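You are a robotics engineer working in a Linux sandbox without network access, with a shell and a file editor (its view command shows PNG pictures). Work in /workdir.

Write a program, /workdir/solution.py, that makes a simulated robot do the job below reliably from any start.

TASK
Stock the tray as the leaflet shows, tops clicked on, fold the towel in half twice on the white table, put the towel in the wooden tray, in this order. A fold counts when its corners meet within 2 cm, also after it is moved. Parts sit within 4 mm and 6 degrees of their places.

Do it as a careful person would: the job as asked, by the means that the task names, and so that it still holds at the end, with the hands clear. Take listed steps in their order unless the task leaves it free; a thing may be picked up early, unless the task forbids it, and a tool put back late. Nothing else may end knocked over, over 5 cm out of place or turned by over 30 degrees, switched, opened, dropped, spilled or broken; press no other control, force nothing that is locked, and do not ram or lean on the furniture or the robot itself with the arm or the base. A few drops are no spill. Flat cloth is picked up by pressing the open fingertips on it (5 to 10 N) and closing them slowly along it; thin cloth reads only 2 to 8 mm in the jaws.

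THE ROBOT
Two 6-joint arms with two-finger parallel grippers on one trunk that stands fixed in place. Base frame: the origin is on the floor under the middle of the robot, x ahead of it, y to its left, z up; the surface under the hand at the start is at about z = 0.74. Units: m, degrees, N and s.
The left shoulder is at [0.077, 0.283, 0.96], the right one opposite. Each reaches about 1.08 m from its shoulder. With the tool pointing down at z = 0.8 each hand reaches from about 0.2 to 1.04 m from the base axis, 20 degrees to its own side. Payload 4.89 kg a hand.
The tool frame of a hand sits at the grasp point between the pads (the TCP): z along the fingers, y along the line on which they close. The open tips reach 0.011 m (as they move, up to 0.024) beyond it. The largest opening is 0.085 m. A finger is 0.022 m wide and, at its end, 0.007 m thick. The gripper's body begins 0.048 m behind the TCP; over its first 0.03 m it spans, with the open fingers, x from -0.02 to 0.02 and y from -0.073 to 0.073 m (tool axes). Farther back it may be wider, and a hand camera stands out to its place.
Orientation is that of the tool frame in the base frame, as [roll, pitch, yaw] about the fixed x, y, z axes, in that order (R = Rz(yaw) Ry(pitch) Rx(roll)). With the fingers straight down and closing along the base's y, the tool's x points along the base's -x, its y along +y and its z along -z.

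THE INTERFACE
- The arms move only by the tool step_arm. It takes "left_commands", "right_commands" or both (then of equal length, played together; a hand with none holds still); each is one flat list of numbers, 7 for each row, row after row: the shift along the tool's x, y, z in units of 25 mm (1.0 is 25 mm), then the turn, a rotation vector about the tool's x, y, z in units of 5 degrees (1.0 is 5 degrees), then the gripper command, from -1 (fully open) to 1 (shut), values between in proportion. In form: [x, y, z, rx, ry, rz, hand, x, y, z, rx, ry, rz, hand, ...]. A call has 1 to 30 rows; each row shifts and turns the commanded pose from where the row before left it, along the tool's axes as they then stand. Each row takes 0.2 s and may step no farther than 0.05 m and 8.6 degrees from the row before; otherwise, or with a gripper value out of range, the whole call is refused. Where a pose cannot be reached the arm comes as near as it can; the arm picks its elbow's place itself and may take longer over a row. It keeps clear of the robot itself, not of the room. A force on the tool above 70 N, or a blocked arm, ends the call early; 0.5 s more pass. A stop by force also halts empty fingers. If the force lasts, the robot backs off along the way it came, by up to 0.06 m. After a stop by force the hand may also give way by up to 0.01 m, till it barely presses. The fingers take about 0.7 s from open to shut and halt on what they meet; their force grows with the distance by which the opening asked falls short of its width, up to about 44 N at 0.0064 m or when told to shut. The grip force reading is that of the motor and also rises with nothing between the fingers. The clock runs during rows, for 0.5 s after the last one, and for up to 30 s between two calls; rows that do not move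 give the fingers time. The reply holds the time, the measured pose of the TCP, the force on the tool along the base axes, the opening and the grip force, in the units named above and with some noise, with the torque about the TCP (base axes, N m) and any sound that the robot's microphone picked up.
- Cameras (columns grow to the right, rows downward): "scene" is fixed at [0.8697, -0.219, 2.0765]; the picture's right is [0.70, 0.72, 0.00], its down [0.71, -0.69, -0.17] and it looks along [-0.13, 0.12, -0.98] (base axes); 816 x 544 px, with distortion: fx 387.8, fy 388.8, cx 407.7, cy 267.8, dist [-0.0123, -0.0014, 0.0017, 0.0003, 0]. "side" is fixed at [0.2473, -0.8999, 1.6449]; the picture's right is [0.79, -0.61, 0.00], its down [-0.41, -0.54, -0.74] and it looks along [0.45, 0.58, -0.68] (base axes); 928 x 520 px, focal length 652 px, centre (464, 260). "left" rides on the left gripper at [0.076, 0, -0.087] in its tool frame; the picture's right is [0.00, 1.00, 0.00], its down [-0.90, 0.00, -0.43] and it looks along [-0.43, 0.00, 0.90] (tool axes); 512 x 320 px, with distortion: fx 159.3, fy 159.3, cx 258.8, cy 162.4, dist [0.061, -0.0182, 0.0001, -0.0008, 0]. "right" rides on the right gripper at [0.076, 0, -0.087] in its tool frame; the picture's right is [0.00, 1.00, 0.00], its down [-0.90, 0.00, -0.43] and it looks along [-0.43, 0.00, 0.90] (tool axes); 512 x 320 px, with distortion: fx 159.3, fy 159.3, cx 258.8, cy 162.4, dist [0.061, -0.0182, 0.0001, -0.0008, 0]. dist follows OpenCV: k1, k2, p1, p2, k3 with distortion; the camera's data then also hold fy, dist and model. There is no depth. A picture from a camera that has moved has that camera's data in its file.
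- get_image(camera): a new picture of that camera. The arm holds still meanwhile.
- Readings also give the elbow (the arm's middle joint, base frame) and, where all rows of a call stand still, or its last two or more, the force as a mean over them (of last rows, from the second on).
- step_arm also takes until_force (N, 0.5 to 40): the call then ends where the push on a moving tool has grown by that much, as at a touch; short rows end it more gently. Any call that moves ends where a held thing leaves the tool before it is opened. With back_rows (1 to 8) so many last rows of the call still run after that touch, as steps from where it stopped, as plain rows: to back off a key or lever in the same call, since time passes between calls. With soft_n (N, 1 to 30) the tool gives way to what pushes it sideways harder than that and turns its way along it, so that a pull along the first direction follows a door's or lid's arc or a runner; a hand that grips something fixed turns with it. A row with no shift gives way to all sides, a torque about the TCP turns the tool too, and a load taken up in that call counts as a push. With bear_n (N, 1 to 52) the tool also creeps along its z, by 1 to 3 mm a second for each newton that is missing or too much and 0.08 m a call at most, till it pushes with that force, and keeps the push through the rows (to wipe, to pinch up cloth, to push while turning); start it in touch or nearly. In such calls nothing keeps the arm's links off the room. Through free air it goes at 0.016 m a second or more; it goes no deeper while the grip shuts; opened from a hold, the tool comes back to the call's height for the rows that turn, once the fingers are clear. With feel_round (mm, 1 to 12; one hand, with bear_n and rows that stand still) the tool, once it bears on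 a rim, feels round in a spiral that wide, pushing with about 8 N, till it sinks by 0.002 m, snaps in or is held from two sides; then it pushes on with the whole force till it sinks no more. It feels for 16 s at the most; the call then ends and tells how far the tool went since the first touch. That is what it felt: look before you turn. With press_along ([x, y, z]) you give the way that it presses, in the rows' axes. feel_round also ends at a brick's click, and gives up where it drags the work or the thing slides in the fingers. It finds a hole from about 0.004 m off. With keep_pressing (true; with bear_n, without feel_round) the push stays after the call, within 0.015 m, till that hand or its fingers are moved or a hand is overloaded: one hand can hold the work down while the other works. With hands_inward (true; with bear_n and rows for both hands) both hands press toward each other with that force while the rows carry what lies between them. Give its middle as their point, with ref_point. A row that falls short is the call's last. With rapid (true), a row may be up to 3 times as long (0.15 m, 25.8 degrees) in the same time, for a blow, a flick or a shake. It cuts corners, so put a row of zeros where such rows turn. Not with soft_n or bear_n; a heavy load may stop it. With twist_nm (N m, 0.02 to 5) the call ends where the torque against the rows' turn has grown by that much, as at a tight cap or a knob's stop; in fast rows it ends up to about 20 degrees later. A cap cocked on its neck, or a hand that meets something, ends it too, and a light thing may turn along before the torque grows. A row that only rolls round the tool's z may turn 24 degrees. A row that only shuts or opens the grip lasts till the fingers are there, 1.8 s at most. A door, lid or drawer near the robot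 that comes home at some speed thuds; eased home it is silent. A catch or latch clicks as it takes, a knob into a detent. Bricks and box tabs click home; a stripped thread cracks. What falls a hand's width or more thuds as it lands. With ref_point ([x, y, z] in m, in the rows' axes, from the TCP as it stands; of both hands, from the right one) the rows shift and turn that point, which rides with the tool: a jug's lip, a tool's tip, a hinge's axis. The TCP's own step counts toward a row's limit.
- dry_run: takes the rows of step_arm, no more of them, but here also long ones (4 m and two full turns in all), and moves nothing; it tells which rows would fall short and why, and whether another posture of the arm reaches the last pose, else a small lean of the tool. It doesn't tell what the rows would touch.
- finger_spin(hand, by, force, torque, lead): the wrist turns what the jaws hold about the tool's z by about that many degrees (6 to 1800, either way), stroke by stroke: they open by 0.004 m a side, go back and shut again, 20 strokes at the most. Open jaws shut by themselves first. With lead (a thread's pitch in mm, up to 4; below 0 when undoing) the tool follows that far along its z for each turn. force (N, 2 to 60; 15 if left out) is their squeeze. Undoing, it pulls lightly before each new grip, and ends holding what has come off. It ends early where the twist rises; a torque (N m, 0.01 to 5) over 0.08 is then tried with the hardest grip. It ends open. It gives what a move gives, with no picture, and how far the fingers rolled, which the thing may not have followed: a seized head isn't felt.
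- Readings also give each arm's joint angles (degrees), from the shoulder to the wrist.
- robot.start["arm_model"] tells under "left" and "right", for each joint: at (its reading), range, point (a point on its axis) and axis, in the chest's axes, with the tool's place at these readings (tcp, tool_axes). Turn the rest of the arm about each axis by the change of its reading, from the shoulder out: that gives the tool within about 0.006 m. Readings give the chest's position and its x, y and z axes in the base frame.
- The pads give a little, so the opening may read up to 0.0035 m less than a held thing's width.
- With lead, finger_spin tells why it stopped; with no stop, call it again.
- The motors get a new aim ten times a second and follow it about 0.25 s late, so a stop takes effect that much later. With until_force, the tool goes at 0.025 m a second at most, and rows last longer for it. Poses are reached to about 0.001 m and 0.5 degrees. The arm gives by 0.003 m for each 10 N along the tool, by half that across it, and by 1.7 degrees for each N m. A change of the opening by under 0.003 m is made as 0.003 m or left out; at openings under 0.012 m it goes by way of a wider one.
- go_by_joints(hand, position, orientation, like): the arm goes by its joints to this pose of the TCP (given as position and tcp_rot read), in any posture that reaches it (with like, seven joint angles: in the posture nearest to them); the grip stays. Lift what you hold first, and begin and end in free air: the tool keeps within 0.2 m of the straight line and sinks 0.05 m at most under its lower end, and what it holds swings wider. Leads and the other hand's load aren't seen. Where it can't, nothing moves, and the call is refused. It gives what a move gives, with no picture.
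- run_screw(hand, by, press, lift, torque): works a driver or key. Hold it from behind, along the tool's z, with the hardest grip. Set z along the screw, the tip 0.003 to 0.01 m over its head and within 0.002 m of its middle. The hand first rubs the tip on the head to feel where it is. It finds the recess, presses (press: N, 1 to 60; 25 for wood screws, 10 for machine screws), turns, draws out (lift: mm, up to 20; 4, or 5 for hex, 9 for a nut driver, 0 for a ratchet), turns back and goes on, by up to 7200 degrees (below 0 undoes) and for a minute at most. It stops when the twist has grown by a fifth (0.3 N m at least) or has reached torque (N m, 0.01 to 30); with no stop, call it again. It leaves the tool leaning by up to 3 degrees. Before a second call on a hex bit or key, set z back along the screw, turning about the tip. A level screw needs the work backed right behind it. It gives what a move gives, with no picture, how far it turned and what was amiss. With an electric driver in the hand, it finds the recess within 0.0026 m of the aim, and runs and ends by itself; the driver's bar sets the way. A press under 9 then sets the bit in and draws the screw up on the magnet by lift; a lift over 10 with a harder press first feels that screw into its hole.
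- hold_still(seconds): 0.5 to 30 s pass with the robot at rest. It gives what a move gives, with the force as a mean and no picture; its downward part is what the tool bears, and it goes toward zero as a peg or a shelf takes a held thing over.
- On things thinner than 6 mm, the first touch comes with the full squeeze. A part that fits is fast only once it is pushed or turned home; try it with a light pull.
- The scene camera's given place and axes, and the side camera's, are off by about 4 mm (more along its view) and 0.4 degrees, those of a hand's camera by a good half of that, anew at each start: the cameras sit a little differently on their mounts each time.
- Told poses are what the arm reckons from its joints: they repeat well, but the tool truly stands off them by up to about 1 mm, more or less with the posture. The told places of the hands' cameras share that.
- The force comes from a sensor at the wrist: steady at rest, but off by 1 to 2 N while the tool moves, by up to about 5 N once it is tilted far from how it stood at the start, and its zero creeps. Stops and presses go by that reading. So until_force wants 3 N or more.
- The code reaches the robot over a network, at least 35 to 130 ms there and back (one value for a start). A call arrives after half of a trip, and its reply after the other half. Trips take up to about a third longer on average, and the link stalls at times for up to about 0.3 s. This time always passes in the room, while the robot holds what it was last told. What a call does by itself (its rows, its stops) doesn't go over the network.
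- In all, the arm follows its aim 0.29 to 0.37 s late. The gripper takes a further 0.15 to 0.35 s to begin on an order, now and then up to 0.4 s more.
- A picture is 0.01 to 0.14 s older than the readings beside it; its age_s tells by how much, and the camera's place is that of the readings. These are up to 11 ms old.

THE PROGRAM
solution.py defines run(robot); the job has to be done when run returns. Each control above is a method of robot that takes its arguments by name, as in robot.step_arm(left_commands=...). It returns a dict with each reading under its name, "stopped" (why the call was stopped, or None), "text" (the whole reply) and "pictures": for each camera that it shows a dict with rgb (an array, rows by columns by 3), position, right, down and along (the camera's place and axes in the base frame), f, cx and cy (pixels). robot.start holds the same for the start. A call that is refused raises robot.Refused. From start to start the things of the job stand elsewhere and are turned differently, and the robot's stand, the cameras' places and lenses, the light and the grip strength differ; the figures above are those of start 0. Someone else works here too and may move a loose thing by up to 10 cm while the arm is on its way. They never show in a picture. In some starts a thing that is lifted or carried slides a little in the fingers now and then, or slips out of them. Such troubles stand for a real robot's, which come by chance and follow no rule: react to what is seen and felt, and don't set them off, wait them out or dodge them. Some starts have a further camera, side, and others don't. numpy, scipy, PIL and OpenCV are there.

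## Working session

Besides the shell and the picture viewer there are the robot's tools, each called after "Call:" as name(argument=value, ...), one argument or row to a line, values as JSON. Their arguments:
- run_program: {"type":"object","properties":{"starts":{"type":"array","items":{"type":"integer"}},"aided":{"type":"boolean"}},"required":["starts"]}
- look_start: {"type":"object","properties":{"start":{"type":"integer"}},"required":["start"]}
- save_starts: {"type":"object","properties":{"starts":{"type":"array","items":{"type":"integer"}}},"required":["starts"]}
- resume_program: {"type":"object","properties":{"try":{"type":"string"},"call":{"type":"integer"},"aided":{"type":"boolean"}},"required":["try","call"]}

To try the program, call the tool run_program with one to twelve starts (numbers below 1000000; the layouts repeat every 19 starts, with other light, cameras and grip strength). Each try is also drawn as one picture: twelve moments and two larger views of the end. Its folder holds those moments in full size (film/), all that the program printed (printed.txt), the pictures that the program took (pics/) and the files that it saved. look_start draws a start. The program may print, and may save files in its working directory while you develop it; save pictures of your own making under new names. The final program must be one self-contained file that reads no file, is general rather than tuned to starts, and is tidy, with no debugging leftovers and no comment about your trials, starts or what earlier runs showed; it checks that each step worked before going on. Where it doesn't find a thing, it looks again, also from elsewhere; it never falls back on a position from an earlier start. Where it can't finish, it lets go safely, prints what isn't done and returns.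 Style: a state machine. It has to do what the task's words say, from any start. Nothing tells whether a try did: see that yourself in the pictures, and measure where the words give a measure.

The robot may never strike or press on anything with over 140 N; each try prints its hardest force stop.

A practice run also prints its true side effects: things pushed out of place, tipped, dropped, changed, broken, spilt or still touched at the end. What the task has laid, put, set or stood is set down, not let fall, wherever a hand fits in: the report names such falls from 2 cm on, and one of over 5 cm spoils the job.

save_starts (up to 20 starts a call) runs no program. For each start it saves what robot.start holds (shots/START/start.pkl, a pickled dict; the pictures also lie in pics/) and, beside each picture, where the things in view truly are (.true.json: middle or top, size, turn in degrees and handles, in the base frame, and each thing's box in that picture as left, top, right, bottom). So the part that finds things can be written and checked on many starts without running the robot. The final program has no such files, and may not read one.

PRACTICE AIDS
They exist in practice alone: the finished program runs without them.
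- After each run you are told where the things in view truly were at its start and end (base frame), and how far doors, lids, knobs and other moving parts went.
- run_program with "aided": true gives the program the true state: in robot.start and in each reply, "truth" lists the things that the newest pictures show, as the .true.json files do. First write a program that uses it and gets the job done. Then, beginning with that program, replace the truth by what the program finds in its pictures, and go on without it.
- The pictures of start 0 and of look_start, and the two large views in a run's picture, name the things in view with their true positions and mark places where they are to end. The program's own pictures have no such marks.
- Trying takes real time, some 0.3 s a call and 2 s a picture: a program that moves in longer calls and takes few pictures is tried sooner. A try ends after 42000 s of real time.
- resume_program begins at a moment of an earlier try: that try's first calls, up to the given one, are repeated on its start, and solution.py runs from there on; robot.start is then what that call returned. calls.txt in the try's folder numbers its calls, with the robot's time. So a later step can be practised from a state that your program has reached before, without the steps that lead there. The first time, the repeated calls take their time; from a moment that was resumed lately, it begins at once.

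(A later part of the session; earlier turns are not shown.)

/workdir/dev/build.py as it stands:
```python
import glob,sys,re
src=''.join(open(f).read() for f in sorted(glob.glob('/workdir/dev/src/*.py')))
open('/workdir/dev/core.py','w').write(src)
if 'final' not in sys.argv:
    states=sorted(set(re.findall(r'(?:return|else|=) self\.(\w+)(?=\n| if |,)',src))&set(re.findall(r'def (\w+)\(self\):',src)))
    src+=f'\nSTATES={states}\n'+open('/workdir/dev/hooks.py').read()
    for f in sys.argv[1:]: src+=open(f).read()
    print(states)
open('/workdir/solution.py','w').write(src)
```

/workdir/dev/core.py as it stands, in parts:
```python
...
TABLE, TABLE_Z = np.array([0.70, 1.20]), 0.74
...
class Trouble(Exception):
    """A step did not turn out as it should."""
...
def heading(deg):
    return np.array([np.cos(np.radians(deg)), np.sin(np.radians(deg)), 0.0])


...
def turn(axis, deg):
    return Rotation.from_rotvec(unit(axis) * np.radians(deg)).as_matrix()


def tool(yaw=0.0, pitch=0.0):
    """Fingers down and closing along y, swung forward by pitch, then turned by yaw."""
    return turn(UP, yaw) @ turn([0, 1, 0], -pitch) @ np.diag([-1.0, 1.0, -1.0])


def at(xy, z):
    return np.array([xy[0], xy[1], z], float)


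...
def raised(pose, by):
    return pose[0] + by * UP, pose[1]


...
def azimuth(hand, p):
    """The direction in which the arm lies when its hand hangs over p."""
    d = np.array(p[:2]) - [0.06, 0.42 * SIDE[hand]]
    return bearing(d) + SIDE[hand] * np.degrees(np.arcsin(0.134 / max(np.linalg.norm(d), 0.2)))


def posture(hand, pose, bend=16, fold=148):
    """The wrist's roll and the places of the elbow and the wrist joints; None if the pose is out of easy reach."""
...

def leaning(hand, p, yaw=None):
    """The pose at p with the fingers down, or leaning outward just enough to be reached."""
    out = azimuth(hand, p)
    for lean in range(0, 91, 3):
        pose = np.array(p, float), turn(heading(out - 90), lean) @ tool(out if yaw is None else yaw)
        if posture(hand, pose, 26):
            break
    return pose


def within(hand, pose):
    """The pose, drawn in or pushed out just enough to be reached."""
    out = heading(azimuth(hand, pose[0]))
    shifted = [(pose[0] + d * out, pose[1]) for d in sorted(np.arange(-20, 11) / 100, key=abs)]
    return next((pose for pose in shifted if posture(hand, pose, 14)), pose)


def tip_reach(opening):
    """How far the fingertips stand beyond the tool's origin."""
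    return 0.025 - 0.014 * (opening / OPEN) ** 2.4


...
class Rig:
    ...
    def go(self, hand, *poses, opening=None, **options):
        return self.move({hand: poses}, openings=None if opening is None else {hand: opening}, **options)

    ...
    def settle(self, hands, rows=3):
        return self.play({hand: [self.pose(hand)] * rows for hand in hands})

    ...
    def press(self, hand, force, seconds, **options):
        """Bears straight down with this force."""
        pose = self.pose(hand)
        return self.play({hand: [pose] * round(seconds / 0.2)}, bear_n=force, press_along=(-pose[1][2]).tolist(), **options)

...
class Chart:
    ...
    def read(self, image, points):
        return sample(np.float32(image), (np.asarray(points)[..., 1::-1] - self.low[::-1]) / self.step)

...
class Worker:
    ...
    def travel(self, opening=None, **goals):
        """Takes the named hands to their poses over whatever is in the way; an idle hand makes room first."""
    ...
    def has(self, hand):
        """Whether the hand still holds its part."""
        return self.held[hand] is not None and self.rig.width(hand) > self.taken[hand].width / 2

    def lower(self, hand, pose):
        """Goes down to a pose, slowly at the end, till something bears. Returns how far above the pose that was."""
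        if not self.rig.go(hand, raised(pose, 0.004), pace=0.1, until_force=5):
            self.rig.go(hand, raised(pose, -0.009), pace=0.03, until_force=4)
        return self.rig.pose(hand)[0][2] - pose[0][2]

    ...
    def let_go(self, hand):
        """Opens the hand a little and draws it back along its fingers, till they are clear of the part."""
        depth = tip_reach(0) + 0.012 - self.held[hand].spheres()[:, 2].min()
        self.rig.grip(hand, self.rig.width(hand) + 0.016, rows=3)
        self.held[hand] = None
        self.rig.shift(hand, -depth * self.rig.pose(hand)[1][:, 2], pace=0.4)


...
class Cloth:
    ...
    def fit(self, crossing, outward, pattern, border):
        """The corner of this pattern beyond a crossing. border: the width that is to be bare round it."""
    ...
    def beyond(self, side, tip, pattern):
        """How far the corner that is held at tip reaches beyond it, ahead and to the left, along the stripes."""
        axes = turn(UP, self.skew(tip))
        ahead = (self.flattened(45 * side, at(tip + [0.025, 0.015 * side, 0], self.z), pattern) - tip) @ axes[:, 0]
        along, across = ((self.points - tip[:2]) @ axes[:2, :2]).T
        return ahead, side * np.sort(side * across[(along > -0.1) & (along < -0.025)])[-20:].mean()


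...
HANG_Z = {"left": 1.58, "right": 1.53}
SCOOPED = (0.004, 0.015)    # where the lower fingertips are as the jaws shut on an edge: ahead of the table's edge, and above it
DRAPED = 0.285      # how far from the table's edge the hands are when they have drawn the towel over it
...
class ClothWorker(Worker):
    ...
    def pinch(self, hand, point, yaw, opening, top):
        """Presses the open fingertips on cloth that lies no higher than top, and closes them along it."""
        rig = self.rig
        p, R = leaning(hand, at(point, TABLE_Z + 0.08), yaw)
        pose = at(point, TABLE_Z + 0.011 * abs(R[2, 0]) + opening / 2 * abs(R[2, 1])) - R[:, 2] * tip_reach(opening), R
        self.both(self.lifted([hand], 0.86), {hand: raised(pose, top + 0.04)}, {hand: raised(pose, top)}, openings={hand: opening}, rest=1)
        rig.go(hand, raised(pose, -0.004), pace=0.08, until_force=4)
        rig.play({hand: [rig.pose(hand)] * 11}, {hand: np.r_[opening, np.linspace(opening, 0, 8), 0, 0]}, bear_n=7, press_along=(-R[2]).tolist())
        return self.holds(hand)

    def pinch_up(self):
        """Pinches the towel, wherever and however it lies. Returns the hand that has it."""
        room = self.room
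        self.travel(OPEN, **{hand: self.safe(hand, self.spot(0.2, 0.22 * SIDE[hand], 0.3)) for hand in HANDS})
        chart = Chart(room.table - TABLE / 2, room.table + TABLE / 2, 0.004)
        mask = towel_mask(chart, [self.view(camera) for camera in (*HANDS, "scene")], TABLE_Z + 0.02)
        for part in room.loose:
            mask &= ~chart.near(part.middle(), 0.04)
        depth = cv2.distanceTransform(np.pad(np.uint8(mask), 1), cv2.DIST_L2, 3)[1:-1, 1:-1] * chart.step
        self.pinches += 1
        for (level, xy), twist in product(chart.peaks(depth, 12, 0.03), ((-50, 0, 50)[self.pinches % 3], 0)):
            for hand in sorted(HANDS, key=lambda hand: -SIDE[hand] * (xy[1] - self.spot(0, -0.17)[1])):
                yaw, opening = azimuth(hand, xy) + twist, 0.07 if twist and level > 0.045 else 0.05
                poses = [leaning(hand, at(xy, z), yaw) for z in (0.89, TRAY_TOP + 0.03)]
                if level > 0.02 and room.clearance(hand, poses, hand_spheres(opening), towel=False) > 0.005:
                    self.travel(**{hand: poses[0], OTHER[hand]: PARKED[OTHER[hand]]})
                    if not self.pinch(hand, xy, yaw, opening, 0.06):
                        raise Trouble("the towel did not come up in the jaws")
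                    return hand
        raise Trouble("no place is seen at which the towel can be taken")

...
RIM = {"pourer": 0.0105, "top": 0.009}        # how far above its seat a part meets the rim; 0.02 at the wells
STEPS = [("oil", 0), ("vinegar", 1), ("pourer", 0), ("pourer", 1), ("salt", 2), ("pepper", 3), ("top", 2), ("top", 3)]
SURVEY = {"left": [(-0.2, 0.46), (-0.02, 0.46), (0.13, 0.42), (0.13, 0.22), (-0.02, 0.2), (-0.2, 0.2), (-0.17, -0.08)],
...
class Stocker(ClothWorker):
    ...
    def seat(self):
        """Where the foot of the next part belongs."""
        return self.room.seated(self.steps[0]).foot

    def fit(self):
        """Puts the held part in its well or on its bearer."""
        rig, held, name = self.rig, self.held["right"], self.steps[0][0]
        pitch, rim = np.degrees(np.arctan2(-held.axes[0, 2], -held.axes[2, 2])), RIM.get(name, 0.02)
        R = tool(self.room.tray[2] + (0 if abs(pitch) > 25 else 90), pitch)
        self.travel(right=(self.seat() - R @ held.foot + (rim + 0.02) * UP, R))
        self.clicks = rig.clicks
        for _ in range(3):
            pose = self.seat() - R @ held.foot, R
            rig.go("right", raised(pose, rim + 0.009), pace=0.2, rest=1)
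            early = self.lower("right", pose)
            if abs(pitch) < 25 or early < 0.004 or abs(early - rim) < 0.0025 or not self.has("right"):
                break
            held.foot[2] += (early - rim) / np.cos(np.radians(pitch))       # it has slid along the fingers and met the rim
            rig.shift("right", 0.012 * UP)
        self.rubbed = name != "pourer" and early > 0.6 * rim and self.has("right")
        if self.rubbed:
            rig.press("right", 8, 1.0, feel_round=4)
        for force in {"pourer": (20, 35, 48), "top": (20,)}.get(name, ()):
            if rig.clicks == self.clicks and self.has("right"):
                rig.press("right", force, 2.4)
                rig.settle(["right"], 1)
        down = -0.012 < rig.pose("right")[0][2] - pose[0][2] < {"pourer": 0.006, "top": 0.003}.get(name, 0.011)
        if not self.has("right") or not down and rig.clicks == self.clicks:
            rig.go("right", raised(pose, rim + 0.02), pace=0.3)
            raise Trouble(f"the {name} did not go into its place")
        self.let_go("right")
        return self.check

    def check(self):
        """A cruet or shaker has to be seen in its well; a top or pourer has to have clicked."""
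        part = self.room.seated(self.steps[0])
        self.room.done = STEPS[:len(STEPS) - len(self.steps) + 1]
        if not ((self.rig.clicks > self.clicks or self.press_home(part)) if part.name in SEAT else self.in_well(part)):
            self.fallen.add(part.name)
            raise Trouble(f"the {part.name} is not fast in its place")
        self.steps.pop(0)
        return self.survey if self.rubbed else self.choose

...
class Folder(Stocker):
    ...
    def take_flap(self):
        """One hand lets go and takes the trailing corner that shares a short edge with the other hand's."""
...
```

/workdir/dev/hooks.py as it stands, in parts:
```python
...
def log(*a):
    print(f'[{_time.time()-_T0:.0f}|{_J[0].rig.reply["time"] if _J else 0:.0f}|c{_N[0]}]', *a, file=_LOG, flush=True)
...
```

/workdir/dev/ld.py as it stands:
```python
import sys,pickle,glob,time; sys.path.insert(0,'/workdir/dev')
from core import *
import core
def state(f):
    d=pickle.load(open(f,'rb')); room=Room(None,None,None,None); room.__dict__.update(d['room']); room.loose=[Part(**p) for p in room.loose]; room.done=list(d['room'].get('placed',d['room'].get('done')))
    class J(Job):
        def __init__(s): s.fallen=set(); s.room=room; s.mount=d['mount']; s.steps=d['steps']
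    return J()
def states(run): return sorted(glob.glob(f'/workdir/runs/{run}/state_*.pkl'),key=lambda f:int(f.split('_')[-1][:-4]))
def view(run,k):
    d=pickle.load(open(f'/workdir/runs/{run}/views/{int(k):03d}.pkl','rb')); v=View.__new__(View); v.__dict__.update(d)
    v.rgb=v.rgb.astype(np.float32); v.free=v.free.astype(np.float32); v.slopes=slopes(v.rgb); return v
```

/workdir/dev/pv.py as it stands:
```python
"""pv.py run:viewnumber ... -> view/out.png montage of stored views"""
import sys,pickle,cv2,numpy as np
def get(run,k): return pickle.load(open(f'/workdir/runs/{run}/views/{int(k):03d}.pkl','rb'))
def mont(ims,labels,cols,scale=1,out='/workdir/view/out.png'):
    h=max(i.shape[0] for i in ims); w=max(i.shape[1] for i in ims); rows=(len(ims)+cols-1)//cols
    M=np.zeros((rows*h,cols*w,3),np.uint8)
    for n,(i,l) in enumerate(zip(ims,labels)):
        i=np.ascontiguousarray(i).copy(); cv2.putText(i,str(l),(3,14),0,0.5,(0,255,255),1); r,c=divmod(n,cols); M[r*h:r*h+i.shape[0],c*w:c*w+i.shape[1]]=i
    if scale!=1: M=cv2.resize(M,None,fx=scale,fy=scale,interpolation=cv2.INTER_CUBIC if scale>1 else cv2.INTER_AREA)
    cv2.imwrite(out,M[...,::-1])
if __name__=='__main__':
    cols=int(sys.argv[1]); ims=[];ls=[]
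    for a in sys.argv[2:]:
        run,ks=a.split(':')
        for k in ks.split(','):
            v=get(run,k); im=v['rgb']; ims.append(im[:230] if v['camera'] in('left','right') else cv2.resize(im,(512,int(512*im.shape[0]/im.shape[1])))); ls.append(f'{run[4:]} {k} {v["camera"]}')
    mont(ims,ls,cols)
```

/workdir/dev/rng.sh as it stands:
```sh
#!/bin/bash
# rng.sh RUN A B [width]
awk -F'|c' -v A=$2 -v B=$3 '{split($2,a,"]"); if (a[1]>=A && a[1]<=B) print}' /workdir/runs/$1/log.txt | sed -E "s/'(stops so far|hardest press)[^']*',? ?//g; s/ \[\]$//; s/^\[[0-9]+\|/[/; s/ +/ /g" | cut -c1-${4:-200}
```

```bash
cd /workdir; python - <<'E'
import sys; sys.path.insert(0,'dev'); from ed import *
sub('g_clothworker','SCOOPED = (0.004, 0.015)','SCOOPED = (0.005, 0.011)')
sub('f_cloth','tip + [0.025, 0.015 * side, 0]','tip + [0.031, 0.028 * side, 0]')
cut('h_stock','    def fit(self):','    def check(self):','''    def fit(self):
        """Puts the held part in its well or on its bearer. It is pressed only once it is below the rim."""
        rig, held, name = self.rig, self.held["right"], self.steps[0][0]
        pitch, rim = np.degrees(np.arctan2(-held.axes[0, 2], -held.axes[2, 2])), RIM.get(name, 0.02)
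        R = tool(self.room.tray[2] + (0 if abs(pitch) > 25 else 90), pitch)
        pose = self.seat() - R @ held.foot, R

        def above():
            return rig.pose("right")[0][2] - pose[0][2]

        self.travel(right=raised(pose, rim + 0.02))
        self.clicks = rig.clicks
        rig.go("right", raised(pose, rim + 0.009), pace=0.2, rest=1)
        self.rubbed = self.lower("right", pose) > 0.6 * rim and name != "pourer" and self.has("right")
        if self.rubbed:
            rig.press("right", 8, 1.0, feel_round=4)
        for force, highest in PRESSES.get(name, ()):
            if rig.clicks == self.clicks and self.has("right") and above() < highest:
                rig.press("right", force, 2.4)
                rig.settle(["right"], 1)
        down = -0.012 < above() < {"pourer": 0.006, "top": 0.003}.get(name, 0.011)
        if not self.has("right") or not down and rig.clicks == self.clicks:
            rig.go("right", raised(pose, rim + 0.02), pace=0.3)
            raise Trouble(f"the {name} did not go into its place")
        self.let_go("right")
        return self.check

''')
sub('h_stock','STEPS = [','''PRESSES = {"pourer": ((20, 0.0108), (35, 0.007), (48, 0.007)), "top": ((20, 0.011),)}      # forces, and from how far above the seat on
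STEPS = [''')
E
cat dev/t_fit.py; python dev/t_fit.py 027 | cut -c1-260 | head -60
```

```text
import re,glob,sys,collections
H=collections.defaultdict(list)
for f in sorted(glob.glob('runs/0[12]*_start*/log.txt')):
    if f[5:8]<'016': continue
    L=open(f).read()
    for m in re.finditer(r"STATE fit \[\('(\w+)'.*?\n(.*?)(?=STATE)",L,re.S):
        b=m.group(2); lo=[float(x) for x in re.findall(r'lower (\S+)',b)]
        if not lo: continue
        w0=re.findall(r' w(\S+)',L[:m.start()])[-1]; ws=re.findall(r' w(\S+)',b)
        H[m.group(1)].append(lo[0])
        if len(lo)>1 or lo[0]>{'pourer':3,'top':3}.get(m.group(1),2.5):
            P=re.findall(r"until_force': 4} R (\[.*?\])",b)
            print(f[5:-8],m.group(1),lo,'w',w0,ws[1],P,re.findall(r"bear_n': (\d+)",b),'snap' in b or 'click' in b,'TROUBLE' in b)
import numpy as np
for k,v in H.items(): print(k,len(v),np.percentile(v,[0,5,25,50,75,90]))
017_start11 pourer [10.0] w 7.2 7.2 [] ['20'] True False
017_start11 pepper [17.3] w 41.6 41.6 [] ['8'] False False
017_start15 pourer [3.1] w 7.2 7.2 ['[803.3, -331.7, 885.0]'] ['20', '35'] True False
017_start15 pepper [33.9] w 41.5 42.0 [] ['8'] False True
017_start17 salt [4.3] w 41.6 41.6 ['[671.1, -348.0, 802.6]'] [] False False
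017_start7 top [4.9] w 41.5 41.5 ['[871.3, -398.4, 827.8]'] ['20'] True False
017_start8 pourer [9.5] w 7.7 7.7 [] ['20', '35'] True False
023_start20 oil [17.6] w 41.6 41.6 [] ['8'] False False
023_start25 pourer [9.8] w 7.7 7.1 [] ['20'] True False
023_start27 pourer [8.6] w 7.2 7.2 [] ['20', '35'] True False
023_start27 top [8.1] w 41.5 41.5 [] ['8', '20'] True False
023_start31 pourer [3.1] w 7.7 7.7 ['[703.9, -315.1, 884.0]'] ['20'] True False
023_start31 pepper [2.7] w 41.6 41.6 ['[721.7, -513.6, 801.7]'] [] False False
023_start32 pourer [3.7] w 7.2 7.2 ['[752.8, -331.7, 885.4]'] ['20', '35'] True False
023_start32 salt [9.3] w 41.6 41.6 [] [] False False
023_start36 vinegar [10.4] w 41.6 41.6 [] [] False False
026_start38 salt [14.3] w 41.6 41.6 [] ['8'] False True
026_start39 pourer [9.1] w 7.2 7.2 [] ['20', '35'] True False
026_start44 vinegar [4.6] w 41.7 41.7 ['[820.9, -282.6, 817.4]'] [] False False
026_start46 pourer [8.8] w 7.2 7.2 [] ['20'] True False
026_start48 oil [3.2] w 41.5 41.5 ['[771.3, -267.2, 816.2]'] [] False False
026_start49 pepper [18.2] w 41.6 41.6 [] ['8'] False False
027_start39 pourer [9.7] w 7.2 7.2 [] ['20', '35'] True False
027_start46 oil [5.5] w 41.5 41.5 ['[671.3, -216.6, 818.5]'] [] False False
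027_start52 vinegar [10.9] w 42.2 41.4 [] [] False False
027_start52 pourer [6.0, 20.2, 11.3] w 7.8 6.7 ['[754.0, -382.0, 887.8]'] ['20', '35'] False True
027_start53 vinegar [4.8] w 41.6 41.6 ['[819.9, -329.5, 818.9]'] [] False False
027_start53 pourer [8.9] w 7.1 7.1 [] ['20'] True False
027_start53 salt [3.5] w 41.6 41.6 ['[820.3, -396.8, 803.1]'] [] False False
027_start56 salt [16.9] w 42.0 42.0 [] ['8'] False False
027_start56 top [3.4] w 41.5 41.5 ['[821.9, -512.0, 825.4]'] ['20'] False False
oil 48 [-0.3  -0.1   0.    0.    0.2   0.52]
vinegar 48 [-0.4   -0.265 -0.1    0.     0.2    0.54 ]
pourer 96 [0.6 0.9 1.5 1.9 2.5 3.4]
salt 46 [-0.3   -0.175  0.     0.1    0.275  2.85 ]
pepper 46 [-0.3 -0.2  0.   0.1  0.2  2.5]
top 89 [-3.   1.1  2.3  2.4  2.5  2.7]
```

```bash
cd /workdir; dev/rng.sh 027_start51 391 404 230; echo; dev/rng.sh 027_start51 426 438 230
```

```text
[750|c391] view 106 scene
[750|c391] TRUE [[310,51,467],[289,17,397],[242,63,692],[239,63,813]] L:c3[27, 1, -18] R:c1[37, -1, 6]
[750|c391] STATE lay_diagonal
[750|c392] step_arm 24 L [584.3, 272.3, 1165.7] F[1.0, -0.3, -0.5] w1.5 R [586.4, -119.1, 1164.4] F[1.2, 1.3, -1.2] w2.1 
[756|c393] step_arm 20 {'until_force': 3} L [584.3, 322.9, 1166.0] F[1.1, -2.2, -0.6] w1.5 R [586.1, -171.9, 1164.5] F[0.2, 3.4, -0.7] w2.4 
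[760|c394] step_arm 1 L [584.8, 320.7, 1165.6] F[0.8, -1.6, 0.3] w1.5 R [586.1, -169.1, 1165.4] F[0.2, 2.4, -1.1] w2.1 
[761|c394] stretch 479
[761|c395] step_arm 12 L [449.9, 300.8, 1064.7] F[1.0, 0.3, 0.0] w1.5 R [451.1, -149.7, 1064.4] F[0.6, 0.8, -0.5] w2.1 
[764|c396] step_arm 30 L [772.1, 301.5, 855.4] F[0.3, 0.0, -0.3] w1.5 R [771.0, -150.0, 854.8] F[0.0, 1.2, -0.7] w2.1 
[771|c397] view 107 scene
[771|c397] TRUE [[215,-88,7],[262,-190,80],[193,204,1],[269,304,105]] L:c3[27, 1, -19] R:c1[38, -1, 4]
[771|c397] STATE take_flap
[771|c398] view 108 left
[771|c399] view 109 right
[771|c400] step_arm 5 L [775.5, 300.2, 794.1] F[0.7, 0.3, 0.4] w1.5 R [775.2, -148.5, 794.4] F[0.6, 0.5, -0.9] w2.1 
[773|c401] step_arm 2 R [775.4, -148.9, 794.3] F[0.3, 0.7, -0.8] w40.5 
[774|c402] step_arm 10 R [761.6, 182.0, 939.0] F[0.1, 0.4, -0.9] w40.5 
[777|c403] view 110 right
[777|c403] corner 168.0 [678, 222, 742] (0.015, 0.039) flaw 3 c2 err [-1, 1, 1]
[777|c404] step_arm 12 R [711.3, 213.6, 778.7] F[0.2, 0.9, 0.1] w37.2 

[837|c426] view 117 scene
[837|c426] TRUE [[325,72,486],[278,19,412],[232,67,678],[239,62,814]] L:c3[26, 1, -19] R:c1[36, -3, 5]
[837|c426] STATE lay_diagonal
[837|c427] step_arm 24 L [585.8, 271.6, 1163.7] F[0.6, -0.4, -0.4] w1.5 R [585.5, -118.1, 1163.4] F[0.2, 1.0, -0.8] w2.1 
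[842|c428] step_arm 20 {'until_force': 3} L [586.4, 326.9, 1163.8] F[0.4, -2.9, -0.6] w1.5 R [586.5, -173.7, 1163.1] F[0.4, 3.3, -0.9] w2.4 
[846|c429] step_arm 1 L [586.5, 325.0, 1164.2] F[0.1, -1.7, -0.9] w1.5 R [586.2, -171.8, 1163.5] F[0.5, 2.6, -1.2] w2.1 
[847|c429] stretch 486
[847|c430] step_arm 12 L [450.6, 305.0, 1064.3] F[0.4, -0.6, 0.2] w1.5 R [450.1, -151.5, 1064.5] F[0.8, 0.7, -0.9] w2.1 
[850|c431] step_arm 30 L [770.8, 302.6, 854.6] F[-0.2, 0.3, -0.8] w1.5 R [772.3, -151.2, 855.2] F[-0.1, 0.7, -0.9] w2.1 
[857|c432] view 118 scene
[857|c432] TRUE [[207,-85,8],[280,-196,85],[194,202,15],[268,305,105]] L:c3[27, 0, -20] R:c1[30, -17, -1]
[857|c432] STATE take_flap
[857|c433] view 119 left
[857|c434] view 120 right
[857|c435] step_arm 5 L [776.3, 305.0, 794.8] F[1.0, 0.0, -0.3] w1.5 R [775.4, -151.0, 795.0] F[0.6, 0.7, -0.6] w2.1 
[859|c436] step_arm 2 R [775.3, -151.2, 794.9] F[0.3, 0.5, -0.7] w39.9 
[861|c437] step_arm 10 R [760.4, 170.4, 940.2] F[0.1, 0.6, -1.2] w39.9 
[864|c438] view 121 right
[864|c438] corner 168.0 [677, 221, 742] (0.015, 0.039) flaw 0 c2 err [0, 1, -12]
```

```bash
cd /workdir; dev/rng.sh 027_start51 403 412 260; echo; dev/rng.sh 027_start51 438 447 260; echo; grep -h "pinch " runs/02[67]_start*/log.txt | awk '{print $3,$4}' | sort | uniq -c; for f in runs/02[67]_start*; do python - $f <<'E'
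import sys,re
L=open(sys.argv[1]+'/log.txt').read()
out=[]
for m in re.finditer(r"STATE take_flap(.*?)(?=STATE)",L,re.S):
    b=m.group(1)
    cs=re.findall(r"corner (\S+) \[(.*?)\] \((.*?)\) flaw (\S+) (c\d)",b); ps=re.findall(r"pinch (\w+) (\w+) .*\] (\S+)",b)
    out.append('/'.join(f"{p[0][0]}{c[4]}{'' if float(c[3])<50 else '~'}{'+' if p[1]=='True' else '-'}" for c,p in zip(cs,ps)))
print(sys.argv[1][5:],*out)
E
done
```

```text
[777|c403] view 110 right
[777|c403] corner 168.0 [678, 222, 742] (0.015, 0.039) flaw 3 c2 err [-1, 1, 1]
[777|c404] step_arm 12 R [711.3, 213.6, 778.7] F[0.2, 0.9, 0.1] w37.2 
[780|c405] step_arm 5 {'until_force': 4} R [712.2, 214.9, 766.2] F[0.1, 1.3, 1.3] w37.2 
[782|c406] step_arm 11 {'bear_n': 7} R [712.1, 215.0, 766.5] F[-0.3, -0.2, 6.7] w0.0 
[786|c406] pinch right False [712, 215, 742] 0.0
[786|c407] step_arm 13 R [762.8, 180.3, 935.2] F[0.0, 0.9, -0.8] w0.0 
[789|c408] view 111 right
[789|c408] corner 168.0 [687, 212, 742] (0.015, 0.039) flaw 126 c2 err [4, -10, 1]
[789|c409] step_arm 12 R [720.9, 204.0, 777.7] F[0.2, 0.4, 0.0] w49.5 
[793|c410] step_arm 6 {'until_force': 4} R [721.0, 205.1, 764.6] F[0.2, 0.7, 1.5] w49.5 
[795|c411] step_arm 11 {'bear_n': 7} R [721.7, 205.5, 766.6] F[0.4, 2.2, 6.9] w0.0 
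[804|c411] pinch right False [722, 205, 742] 0.0
[804|c411] TROUBLE in take_flap the towel's third corner did not come up in the jaws
[804|c411] TROUBLE in take_flap the towel's third corner did not come up in the jaws
[804|c411] STATE regroup
[804|c412] step_arm 8 L [775.8, 300.3, 848.2] F[0.6, -0.2, -0.7] w1.5 R [721.3, 204.5, 827.1] F[0.4, 0.4, -0.7] w0.0 ['stopped in row 3 (right hand): the held thing left the tool; the commanded pose is now the measured one']
[805|c412] STATE hang

[864|c438] view 121 right
[864|c438] corner 168.0 [677, 221, 742] (0.015, 0.039) flaw 0 c2 err [0, 1, -12]
[864|c439] step_arm 12 R [711.6, 212.7, 779.6] F[0.1, 0.7, -0.8] w37.2 
[867|c440] step_arm 6 {'until_force': 4} R [710.6, 213.2, 766.2] F[-0.2, 0.3, 0.8] w37.2 
[869|c441] step_arm 11 {'bear_n': 7} R [710.9, 213.5, 766.5] F[1.0, 0.4, 6.1] w0.0 
[878|c441] pinch right False [711, 214, 742] 0.0
[878|c442] step_arm 13 R [763.1, 171.3, 935.4] F[0.6, 0.7, -1.3] w0.0 
[881|c443] view 122 right
[881|c443] corner 168.0 [683, 211, 742] (0.015, 0.039) flaw 98 c2 err [4, -9, 1]
[881|c444] step_arm 12 R [717.7, 203.9, 777.2] F[0.3, 0.7, -0.6] w50.1 
[884|c445] step_arm 5 {'until_force': 4} R [717.5, 203.7, 764.5] F[0.1, 0.6, 0.4] w50.1 
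[886|c446] step_arm 11 {'bear_n': 7} R [718.2, 204.4, 766.7] F[0.5, 0.2, 6.8] w0.0 
[895|c446] pinch right False [718, 205, 742] 0.0
[895|c446] TROUBLE in take_flap the towel's third corner did not come up in the jaws
[895|c446] TROUBLE in take_flap the towel's third corner did not come up in the jaws
[895|c446] STATE regroup
[895|c447] step_arm 8 L [775.6, 305.1, 949.7] F[0.0, 0.1, -1.0] w1.5 R [717.8, 203.4, 944.7] F[0.4, 0.6, -0.9] w0.0 
[898|c447] STATE hang

      2 left False
     91 left True
     14 right False
     26 right True
026_start38 lc3+
026_start39 lc1+ lc3+ rc1-/rc1+ rc1-/rc1+
026_start40 lc1+ rc0+ lc2+
026_start41 rc2+
026_start42 rc2~+ lc1+
026_start43 rc2-/rc2+ rc2-/rc2+ lc0~+ lc0-/lc0+
026_start44 lc3+ lc0+ rc2+ lc3+ rc3+
026_start45 rc3+ lc1+
026_start46 lc2+ lc2+ lc2+ lc1+
026_start47 lc0-/lc0+ lc3+ lc0+ rc2+
026_start48 lc1+
026_start49 lc2+ rc3+ lc0+
027_start39 lc1+ rc3+ rc3+ rc3+
027_start42 lc0+
027_start43 lc0+ lc3+ lc3+
027_start44 rc2+
027_start46 rc3+
027_start50 rc2~+ rc2+ lc3+ rc2+
027_start51 rc2~+ rc2-/rc2~- rc2-/rc2~- rc2-/rc2~- rc2-/rc2~- lc0+ lc0~+ rc2-/rc2~- lc0+ lc3+
027_start52
027_start53 lc1+ rc3+ lc0+
027_start54 lc0+ rc2+
027_start55 rc2+ rc3+
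027_start56 lc1+ lc1+
```

```bash
cd /workdir; python - <<'E'
import sys,re,glob
for f in sorted(glob.glob('runs/02[367]_start*')):
  L=open(f+'/log.txt').read()
  for m in re.finditer(r"STATE take_flap(.*?)(?=STATE)",L,re.S):
    b=m.group(1)
    for q in re.finditer(r"corner (\S+) \[(.*?)\] \((.*?)\) flaw (\S+) (c\d) err (\[.*?\]).*?until_force': 4} (\w) (\[.*?\]) F(\[.*?\]).*?bear_n': 7} \w (\[.*?\]) F(\[.*?\]) w(\S+)",b,re.S):
        g=q.groups()
        if g[6]=='R' or g[-1]=='0.0': print(f[5:],g[6],g[4],g[2],g[3],g[5],g[7],g[8],eval(g[9])[2],g[10],g[11])
E
cat dev/at.py | head -30
```

```text
023_start22 R c2 0.015, 0.039 0 [1, -1, 1] [598.9, 152.2, 763.8] [-0.5, 0.9, 2.0] 764.9 [-1.3, -0.6, 6.1] 1.6
023_start22 L c0 0.0075, 0.015 0 [9, 15, 1] [597.7, -59.5, 765.1] [0.2, -0.6, 0.5] 766.0 [-0.4, 0.1, 6.5] 0.0
023_start22 R c2 0.015, 0.039 0 [0, -2, 1] [581.1, 121.0, 763.9] [-0.7, 0.6, 2.1] 764.7 [0.3, -0.2, 6.7] 1.6
023_start25 R c2 0.015, 0.039 0 [2, 0, 1] [710.7, 229.7, 766.6] [-0.3, 0.1, 2.2] 766.2 [-1.2, -0.9, 7.4] 0.0
023_start25 R c2 0.015, 0.039 0 [1, 1, 1] [719.2, 225.4, 765.2] [-0.1, 0.1, 1.4] 766.2 [-1.0, 0.0, 6.6] 1.2
023_start26 R c3 0.015, 0.0075 0 [1, 1, 0] [744.6, 152.1, 764.3] [0.1, -0.6, 0.3] 765.3 [-0.9, 0.6, 6.7] 2.6
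023_start27 R c3 0.015, 0.0075 0 [1, 0, 1] [555.9, 214.4, 764.2] [-0.1, 0.1, 1.8] 765.5 [0.7, 1.3, 6.5] 2.4
023_start29 R c1 0.0305, 0.039 0 [3, 1, -8] [662.5, 150.6, 764.5] [-0.1, -0.1, 2.4] 765.7 [-1.3, -1.3, 8.1] 2.0
023_start31 R c2 0.015, 0.039 0 [3, 1, 1] [589.8, 117.2, 765.0] [-0.2, -0.1, 1.7] 765.9 [-0.3, 0.4, 6.4] 1.6
023_start32 R c2 0.015, 0.039 0 [1, 1, 1] [664.3, 188.7, 764.7] [-0.4, 0.0, 2.0] 765.7 [-0.7, -0.2, 6.7] 2.0
023_start32 R c3 0.015, 0.0075 0 [0, -1, -6] [661.0, 147.4, 764.7] [-0.1, -0.1, 1.4] 765.7 [-1.2, -0.8, 6.5] 2.4
023_start35 R c2 0.015, 0.039 0 [3, 1, 1] [604.5, 275.6, 763.7] [-0.4, 0.0, 0.2] 764.8 [-0.6, 0.7, 7.0] 1.5
023_start35 R c3 0.015, 0.0075 0 [0, 1, -6] [606.3, 263.6, 763.4] [0.0, -0.3, 1.2] 764.6 [-0.2, 0.8, 6.7] 2.5
026_start39 R c1 0.0305, 0.039 0 [2, 1, -3] [703.2, 241.5, 768.3] [0.8, -0.2, 0.7] 767.1 [-0.4, 0.9, 6.7] 0.0
026_start39 R c1 0.0305, 0.039 3 [-1, 6, -2] [715.4, 240.4, 767.0] [1.0, 0.4, 1.9] 767.8 [-0.8, -0.4, 6.5] 2.4
026_start39 R c1 0.0305, 0.039 6 [5, -2, 1] [732.2, 239.6, 768.9] [-0.2, 0.5, 0.5] 766.9 [-1.6, -0.9, 7.9] 0.0
026_start39 R c1 0.0305, 0.039 2 [2, 3, 1] [740.8, 235.7, 768.4] [0.3, -0.2, 0.4] 767.8 [-0.5, -0.8, 7.8] 2.4
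026_start40 R c0 0.0305, 0.0075 0 [-2, -2, 1] [635.4, 150.4, 765.1] [-1.3, 0.1, 1.1] 766.1 [-1.7, 1.5, 6.0] 2.1
026_start41 R c2 0.015, 0.039 0 [2, -1, 1] [597.7, 121.1, 764.5] [0.2, -0.4, 2.5] 765.9 [0.9, 0.3, 6.6] 1.6
026_start42 R c2 0.015, 0.039 91 [-32, 36, 1] [630.5, 205.2, 765.9] [-0.3, -0.5, 1.4] 767.2 [0.6, 0.7, 7.0] 2.0
026_start43 R c2 0.015, 0.039 0 [3, 0, 1] [685.7, 266.3, 766.9] [-0.5, -0.9, 1.8] 765.9 [-1.3, -0.4, 7.0] 0.0
026_start43 R c2 0.015, 0.039 0 [0, 6, 1] [695.0, 263.3, 765.5] [-0.3, -0.6, 2.2] 765.7 [-1.2, -2.2, 7.3] 1.9
026_start43 R c2 0.015, 0.039 0 [1, 0, 1] [678.6, 283.0, 767.7] [-0.1, -0.6, 1.8] 765.7 [-1.6, 1.1, 7.4] 0.0
026_start43 R c2 0.015, 0.039 0 [1, 6, 1] [688.5, 282.1, 766.4] [-0.2, 0.0, 1.0] 765.9 [0.6, 0.6, 7.3] 1.9
026_start43 L c0 0.0075, 0.0305 0 [2, 1, 1] [687.2, 75.8, 764.4] [-0.4, -0.3, 2.6] 765.2 [-0.9, 0.1, 7.1] 0.0
026_start44 R c2 0.015, 0.039 0 [1, -2, 1] [691.0, 217.6, 764.7] [0.6, -0.5, 2.0] 766.0 [-0.5, -0.7, 6.6] 2.1
026_start44 R c3 0.015, 0.0075 0 [1, 0, 1] [701.7, 227.0, 766.1] [0.3, 0.6, 2.1] 766.5 [-0.1, -0.4, 7.8] 1.5
026_start45 R c3 0.015, 0.0075 0 [0, 1, 0] [757.2, 174.8, 767.1] [0.4, -0.3, 2.0] 766.7 [-0.7, 0.0, 7.3] 1.2
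026_start47 L c0 0.0075, 0.0305 0 [0, 2, 1] [722.8, -42.2, 764.0] [-0.6, 0.5, 0.8] 764.6 [-1.6, 2.1, 5.9] 0.0
026_start47 R c2 0.015, 0.039 0 [1, 2, 1] [691.9, 148.4, 765.5] [-0.6, 0.7, 0.3] 766.7 [-1.3, 0.8, 7.4] 1.7
026_start49 R c3 0.015, 0.0075 1 [3, 2, -9] [664.4, 114.0, 765.4] [-0.7, -0.4, 1.4] 766.7 [-0.6, -1.1, 7.4] 1.6
027_start39 R c3 0.015, 0.0075 0 [1, -1, 1] [693.8, 278.2, 769.3] [0.2, -0.4, 0.3] 767.8 [-1.2, -0.8, 7.6] 1.3
027_start39 R c3 0.015, 0.0075 0 [3, 1, 1] [707.7, 254.3, 768.8] [-0.9, -0.2, 1.7] 768.1 [-0.4, 1.1, 6.3] 1.6
027_start39 R c3 0.015, 0.0075 0 [3, 0, 1] [704.4, 271.8, 769.0] [-0.1, 0.3, 1.3] 767.6 [-1.5, -0.4, 7.5] 1.9
027_start44 R c2 0.015, 0.039 0 [2, 1, 1] [704.4, 182.3, 765.1] [0.1, 0.3, 2.0] 766.0 [0.6, -0.2, 7.0] 1.5
027_start46 R c3 0.015, 0.0075 0 [2, 0, 1] [576.8, 255.3, 764.3] [-0.5, -0.6, 1.8] 765.6 [-1.8, 0.5, 5.7] 1.9
027_start50 R c2 0.015, 0.039 109 [7, -6, 1] [599.3, 95.0, 766.2] [0.4, -0.5, 1.5] 766.1 [-0.8, -1.2, 8.1] 38.1
027_start50 R c2 0.015, 0.039 0 [1, 1, 1] [587.3, 118.9, 764.5] [0.2, 0.2, 1.0] 765.4 [-1.0, 0.2, 7.6] 1.6
027_start50 R c2 0.015, 0.039 0 [0, 1, 1] [590.5, 145.9, 764.4] [0.1, -1.3, 1.2] 765.4 [1.0, -0.9, 5.7] 1.9
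027_start51 R c2 0.015, 0.039 239 [6, -9, 1] [709.8, 200.7, 766.0] [0.3, 0.4, 1.3] 768.1 [2.1, 1.5, 7.9] 6.3
027_start51 R c2 0.015, 0.039 3 [-1, 1, 1] [712.2, 214.9, 766.2] [0.1, 1.3, 1.3] 766.5 [-0.3, -0.2, 6.7] 0.0
027_start51 R c2 0.015, 0.039 126 [4, -10, 1] [721.0, 205.1, 764.6] [0.2, 0.7, 1.5] 766.6 [0.4, 2.2, 6.9] 0.0
027_start51 R c2 0.015, 0.039 0 [0, 1, -12] [710.6, 213.2, 766.2] [-0.2, 0.3, 0.8] 766.5 [1.0, 0.4, 6.1] 0.0
027_start51 R c2 0.015, 0.039 98 [4, -9, 1] [717.5, 203.7, 764.5] [0.1, 0.6, 0.4] 766.7 [0.5, 0.2, 6.8] 0.0
027_start51 R c2 0.015, 0.039 0 [0, 1, -13] [709.1, 215.5, 766.1] [0.6, 1.1, 0.8] 766.5 [-0.7, -0.1, 6.3] 0.0
027_start51 R c2 0.015, 0.039 102 [4, -9, 1] [716.4, 206.5, 764.5] [0.1, 0.6, 0.1] 766.8 [0.6, 1.0, 7.5] 0.0
027_start51 R c2 0.015, 0.039 0 [-1, 3, -13] [704.1, 219.9, 766.2] [0.6, 0.8, -0.5] 766.3 [-0.7, -0.5, 8.0] 0.0
027_start51 R c2 0.015, 0.039 51 [4, -9, 1] [709.6, 207.8, 764.7] [0.6, 0.7, 0.0] 766.5 [-0.7, 0.0, 8.0] 0.0
027_start51 R c2 0.015, 0.039 0 [2, 0, -1] [693.0, 221.6, 766.1] [0.8, 0.5, 0.0] 766.3 [1.4, 0.5, 7.1] 0.0
027_start51 R c2 0.015, 0.039 316 [4, -9, 0] [700.4, 212.1, 764.6] [0.8, 0.6, 0.5] 766.9 [-0.8, -0.3, 7.2] 0.0
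027_start53 R c3 0.015, 0.0075 0 [0, 0, 1] [700.1, 176.2, 763.6] [0.7, 0.2, 1.1] 764.5 [-0.3, 0.7, 6.9] 2.0
027_start54 R c2 0.015, 0.039 0 [3, 0, 1] [607.8, 240.8, 764.8] [-0.4, 0.3, 0.9] 765.7 [-0.4, 0.9, 6.8] 1.5
027_start55 R c2 0.015, 0.039 0 [2, 0, 1] [526.8, 226.3, 764.5] [-0.3, -0.3, 2.0] 765.5 [-0.9, -1.1, 6.7] 1.4
027_start55 R c3 0.015, 0.0075 0 [3, 0, -4] [550.0, 216.1, 764.3] [-0.9, -0.5, 2.2] 765.5 [-2.0, -1.3, 8.3] 2.2
"""at.py cols mode run:call,call -> views just after these calls. mode: top (first two hand views, rectified), scene (last fixed view before, rectified), raw"""
import sys,re; sys.path.insert(0,'/workdir/dev')
from ld import *
import pv,os
def views_of(run): return [(int(m.group(1)),int(m.group(2)),m.group(3)) for m in re.finditer(r'\|c(\d+)\]\s+view (\d+) (\w+)',open(f'/workdir/runs/{run}/log.txt').read())]
def lane(run,ks,step=float(os.environ.get('STEP',.00125)),box=eval(os.environ.get('BOX','(-.04,.36,-.2,.2)'))):
    J=state(states(run)[-1]); o=J.spot(0); vs=[view(run,k) for k in ks]
    ch=Chart(o[:2]+[box[0],box[2]],o[:2]+[box[1],box[3]],step); tot=0;W=1e-9
    for v in vs:
        col,seen=ch.draw(v,.743); w=(seen+1e-4)*(col.sum(2)>0)*np.exp(-(np.linalg.norm(ch.xy-v.position[:2],axis=-1)/.07)**2/4) if len(vs)>1 else np.ones_like(seen); tot=tot+col*w[...,None]; W=W+w[...,None]
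    im=np.ascontiguousarray(np.uint8(np.clip(tot/W*200,0,255))[::-1,::-1])
    t=[t for v in vs for t in (v.truth or []) if t['name']=='towel' and 'own_corners' in t]
    for i,p in enumerate(np.array(t[0]['own_corners']) if t else []):
        q=((p[:2]-ch.low)/step); q=(int(im.shape[1]-1-q[1]),int(im.shape[0]-1-q[0])); cv2.circle(im,q,3,(0,160,0),1); cv2.putText(im,str(i),(q[0]+4,q[1]+(i-1)*6),0,.4,(0,160,0),1)
    return im
if __name__=='__main__':
    ims=[];ls=[];mode=sys.argv[2]
    for a in sys.argv[3:]:
        run,cs=a.split(':'); V=views_of(run)
        for c in map(int,cs.split(',')):
            hand=[k for cc,k,cam in V if cc>c and cam in HANDS][:2]; fixed=[k for cc,k,cam in V if cc<=c and cam not in HANDS][-1:]
            if mode=='raw':
                for k in hand: ims.append(view(run,k).rgb.astype(np.uint8)); ls.append(f'{run[4:]} c{c} v{k}')
            else: ims.append(lane(run,hand if mode=='top' else fixed)); ls.append(f'{run[4:]} c{c}')
    pv.mont(ims,ls,int(sys.argv[1]))
```

```bash
cd /workdir; python dev/build.py >/dev/null; python - <<'E'
import sys; sys.path.insert(0,'dev')
from ld import *
for p in [(712,215),(691,217.6),(701,227),(757,175),(694,278),(679,283),(693,221.6),(704,182),(604,275),(732,240)]:
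    P=at(np.array(p)/1000,TABLE_Z+.08); _,R=leaning('right',P,78)
    pit=next(a for a in range(0,60,3) if posture('right',(P,tool(78,a)),26))
    print(p,'lean',round(np.degrees(np.arccos(-R[2,2]))),'tilt of closing axis',round(np.degrees(np.arcsin(R[2,1])),1),'pitch needed',pit)
E
dev/rng.sh 027_start39 921 940 250; dev/rng.sh 027_start50 331 345 200
```

```text
(712, 215) lean 3 tilt of closing axis -2.0 pitch needed 3
(691, 217.6) lean 0 tilt of closing axis 0.0 pitch needed 0
(701, 227) lean 3 tilt of closing axis -2.0 pitch needed 6
(757, 175) lean 6 tilt of closing axis -4.3 pitch needed 6
(694, 278) lean 12 tilt of closing axis -7.4 pitch needed 12
(679, 283) lean 9 tilt of closing axis -5.5 pitch needed 12
(693, 221.6) lean 3 tilt of closing axis -2.0 pitch needed 3
(704, 182) lean 0 tilt of closing axis 0.0 pitch needed 0
(604, 275) lean 0 tilt of closing axis 0.0 pitch needed 0
(732, 240) lean 12 tilt of closing axis -7.9 pitch needed 12
[1759|c921] view 307 scene
[1759|c921] TRUE [[273,-191,110],[174,-36,1],[268,319,106],[127,172,1]] L:c2[27, 0, -22] R:c0[19, 0, -23]
[1759|c921] STATE take_flap
[1759|c922] view 308 left
[1759|c923] view 309 right
[1759|c924] step_arm 5 L [825.2, 416.7, 794.4] F[-0.4, -0.5, 1.1] w2.4 R [824.9, -60.8, 794.8] F[-0.2, -1.1, 0.2] w1.6 
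[1761|c925] step_arm 2 R [824.9, -60.8, 794.8] F[-0.5, -1.1, 0.2] w39.7 
[1763|c926] step_arm 10 R [743.5, 257.0, 939.0] F[0.2, 0.4, -1.1] w39.7 
[1766|c927] view 310 right
[1766|c927] corner 168.0 [663, 288, 742] (0.015, 0.0075) flaw 0 c3 err [1, -1, 1]
[1766|c928] step_arm 12 R [694.7, 277.6, 782.2] F[0.5, 0.3, -0.5] w39.7 
[1769|c929] step_arm 6 {'until_force': 4} R [693.8, 278.2, 769.3] F[0.2, -0.4, 0.3] w37.1 
[1771|c930] step_arm 11 {'bear_n': 7} R [693.7, 278.3, 767.8] F[-1.2, -0.8, 7.6] w1.3 
[1776|c930] pinch right True [697, 281, 742] 1.3
[1776|c931] view 311 scene
[1776|c931] TRUE [[326,-194,1],[174,-34,1],[273,319,47],[141,162,1]] L:c2[26, 0, -22] R:c3[7, 21, -2]
[1776|c931] STATE spread
[1776|c932] step_arm 26 L [619.5, 236.5, 1234.7] F[-0.8, -0.1, 0.9] w2.4 R [632.4, 66.6, 1289.7] F[0.5, -0.1, -1.5] w0.8 
[1782|c933] step_arm 22 {'until_force': 3} L [618.6, 278.1, 1234.6] F[-0.5, 0.1, 1.2] w2.4 R [631.8, 25.2, 1289.8] F[-0.1, -0.8, -1.2] w0.0 
[1785|c934] step_arm 1 L [618.8, 276.0, 1234.7] F[-0.9, -0.1, 0.8] w2.4 R [632.3, 27.2, 1289.9] F[0.1, -0.3, -1.3] w0.0 
[1786|c934] TROUBLE in stretch the towel got away on its way (None)
[1786|c934] TROUBLE in spread the towel got away on its way (None)
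[1786|c934] TROUBLE in spread the towel got away on its way (None)
[1786|c934] STATE regroup
[1786|c935] step_arm 1 L [618.8, 276.0, 1234.6] F[-1.0, -0.1, 0.9] w2.4 R [632.3, 27.2, 1289.9] F[0.2, -0.4, -1.2] w0.0 
[1787|c935] STATE hang
[1787|c936] step_arm 17 L [728.0, 175.7, 1580.4] F[-2.5, -0.4, 4.5] w2.4 R [608.8, 64.1, 1188.8] F[-1.8, -1.3, -4.6] w85.1 
[1791|c937] view 312 scene
[1791|c937] TRUE [[230,44,382],[206,115,491],[183,60,815],[193,42,603]] L:c2[27, -1, -21]
[1791|c937] STATE take_tip
[1791|c938] view 313 right
[1791|c939] step_arm 6 R [626.0, 145.9, 1192.5] F[-0.5, -0.1, -5.6] w85.1 
[1793|c940] view 314 right
[694|c331] view 78 scene
[694|c331] TRUE [[231,-79,1],[272,-186,136],[133,141,1],[269,305,105]] L:c3[25, 0, -19] R:c1[20, 3, -47]
[694|c331] STATE take_flap
[694|c332] view 79 left
[694|c333] view 80 right
[694|c334] step_arm 5 L [726.1, 257.0, 794.9] F[-0.3, 0.4, 0.7] w1.9 R [725.9, -201.4, 794.7] F[0.3, 0.3, -0.4] w35.5 
[697|c335] step_arm 2 R [725.8, -201.3, 794.7] F[0.7, 0.0, -0.6] w45.1 
[703|c336] step_arm 9 R [654.3, 73.2, 940.5] F[0.2, -0.4, -0.4] w44.8 
[705|c337] view 81 right
[705|c337] corner 168.0 [572, 100, 742] (0.015, 0.039) flaw 109 c2 err [7, -6, 1]
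[705|c338] step_arm 12 R [598.9, 95.2, 778.8] F[0.3, -0.2, -0.2] w43.2 
[709|c339] step_arm 6 {'until_force': 4} R [599.3, 95.0, 766.2] F[0.4, -0.5, 1.5] w43.2 
[711|c340] step_arm 11 {'bear_n': 7} R [598.7, 96.0, 766.1] F[-0.8, -1.2, 8.1] w38.1 
[747|c340] pinch right True [599, 95, 742] 38.1
[747|c341] view 82 scene
[747|c341] TRUE [[185,126,2],[165,108,44],[133,138,1],[275,307,45]] L:c3[25, 1, -19] R:c0[-3, -21, -1]
[747|c341] STATE spread
[747|c342] step_arm 25 L [523.8, 87.7, 1235.8] F[0.0, 0.7, 0.1] w1.9 R [532.5, -84.9, 1290.6] F[0.3, 0.0, -1.3] w37.8 
[753|c343] step_arm 21 {'until_force': 3} L [523.6, 168.9, 1235.6] F[-0.1, 0.1, 0.5] w1.9 R [532.0, -165.8, 1289.9] F[0.8, 0.3, -1.4] w37.8 
[758|c344] step_arm 1 L [523.2, 166.6, 1235.6] F[0.0, 0.7, 0.3] w1.9 R [532.3, -164.3, 1290.2] F[0.5, -0.2, -1.4] w37.8 
[759|c344] stretch 320
[759|c344] TROUBLE in spread the hands do not hold a short edge of the towel
[759|c344] TROUBLE in spread the hands do not hold a short edge of the towel
[759|c344] STATE regroup
[759|c345] step_arm 1 R [532.1, -163.8, 1290.1] F[0.8, 0.1, -1.4] w40.0 
```

```bash
cd /workdir; python - <<'E'
import sys; sys.path.insert(0,'dev'); from ed import *
cut('a_geometry','def leaning(','def within(','''def leaning(hand, p, yaw=None, level=False):
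    """The pose at p with the fingers down, or leaning outward just enough to be reached. level: both fingertips stay at one height."""
    out = azimuth(hand, p)
    yaw = out if yaw is None else yaw
    for lean in range(0, 91, 3):
        pose = np.array(p, float), turn(heading((yaw if level else out) - 90), lean) @ tool(yaw)
        if posture(hand, pose, 26):
            break
    return pose


''')
sub('g_clothworker','''        p, R = leaning(hand, at(point, TABLE_Z + 0.08), yaw)
        pose = at(point, TABLE_Z + 0.011 * abs(R[2, 0]) + opening / 2 * abs(R[2, 1])) - R[:, 2] * tip_reach(opening), R''','''        _, R = leaning(hand, at(point, TABLE_Z + 0.08), yaw, level=True)
        pose = at(point, TABLE_Z + 0.011 * abs(R[2, 0])) - R[:, 2] * tip_reach(opening), R''')
sub('g_clothworker','poses = [leaning(hand, at(xy, z), yaw) for z','poses = [leaning(hand, at(xy, z), yaw, level=True) for z')
E
dev/rng.sh 027_start53 541 577 200 | grep -v step_arm; echo; dev/rng.sh 027_start55 846 882 200 | grep -v step_arm
```

```text
[986|c541] STATE leave_flat
[992|c545] view 163 scene
[992|c545] TRUE [[72,-155,1],[76,135,1],[301,145,1],[305,-144,3]]
[992|c545] VARIANT 4 folds 0
[992|c545] STATE take_edge
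[996|c547] view 164 left
[996|c548] view 165 right
[996|c548] corner 135 [612, 119, 741] (0.039, 0.0305) flaw 56 c1 err [2, -34, 0]
[996|c548] corner 225 [608, -136, 741] (0.0305, 0.0075) flaw 0 c0 err [2, 1, 0]
[1006|c554] view 166 left
[1006|c555] view 167 right
[1006|c555] flattened 225 [513, -108, 741] near [513, -112, 741] c0 err [-3, 1, 13]
[1015|c561] view 168 left
[1015|c562] view 169 right
[1015|c562] flattened 225 [515, -117, 741] near [516, -120, 741] c0 err [-4, 1, 13]
[1024|c568] view 170 left
[1024|c569] view 171 right
[1024|c569] flattened 225 [516, -121, 741] near [516, -125, 741] c0 err [-5, 1, 14]
[1032|c575] view 172 left
[1032|c576] view 173 right
[1032|c576] flattened 225 [515, -122, 741] near [515, -126, 741] c0 err [-6, 2, 14]
[1032|c576] TROUBLE in take_edge the towel does not slide to the table's edge
[1032|c576] TROUBLE in take_edge the towel does not slide to the table's edge
[1032|c576] STATE regroup
[1033|c577] STATE gather

[1624|c846] view 278 scene
[1624|c846] TRUE [[50,-87,1],[131,194,1],[193,171,122],[181,-61,151]] L:c2[29, 1, -20] R:c3[0, 17, 16]
[1624|c846] STATE leave_flat
[1632|c850] view 279 scene
[1632|c850] TRUE [[50,-84,1],[136,194,1],[185,154,12],[248,-60,14]]
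[1632|c850] VARIANT 1 folds 0
[1632|c850] STATE take_edge
[1635|c852] view 280 left
[1635|c853] view 281 right
[1635|c853] corner 135 [509, 227, 741] (0.0075, 0.015) flaw inf c1 err [-12, -34, 0]
[1635|c853] corner 225 [438, -17, 741] (0.0305, 0.0075) flaw 0 c0 err [3, 0, 0]
[1646|c859] view 282 left
[1646|c860] view 283 right
[1646|c860] flattened 225 [378, -75, 741] near [372, -76, 741] c0 err [3, 1, 0]
[1656|c866] view 284 left
[1656|c867] view 285 right
[1656|c867] flattened 225 [372, -69, 741] near [370, -73, 741] c0 err [2, 3, 0]
[1665|c873] view 286 left
[1665|c874] view 287 right
[1665|c874] flattened 225 [369, -69, 741] near [367, -74, 741] c0 err [2, 4, 0]
[1674|c880] view 288 left
[1674|c881] view 289 right
[1674|c881] flattened 225 [369, -73, 741] near [367, -78, 741] c0 err [2, 4, 1]
[1674|c881] TROUBLE in take_edge the towel does not slide to the table's edge
[1674|c881] TROUBLE in take_edge the towel does not slide to the table's edge
[1674|c881] STATE regroup
[1676|c882] STATE gather
```

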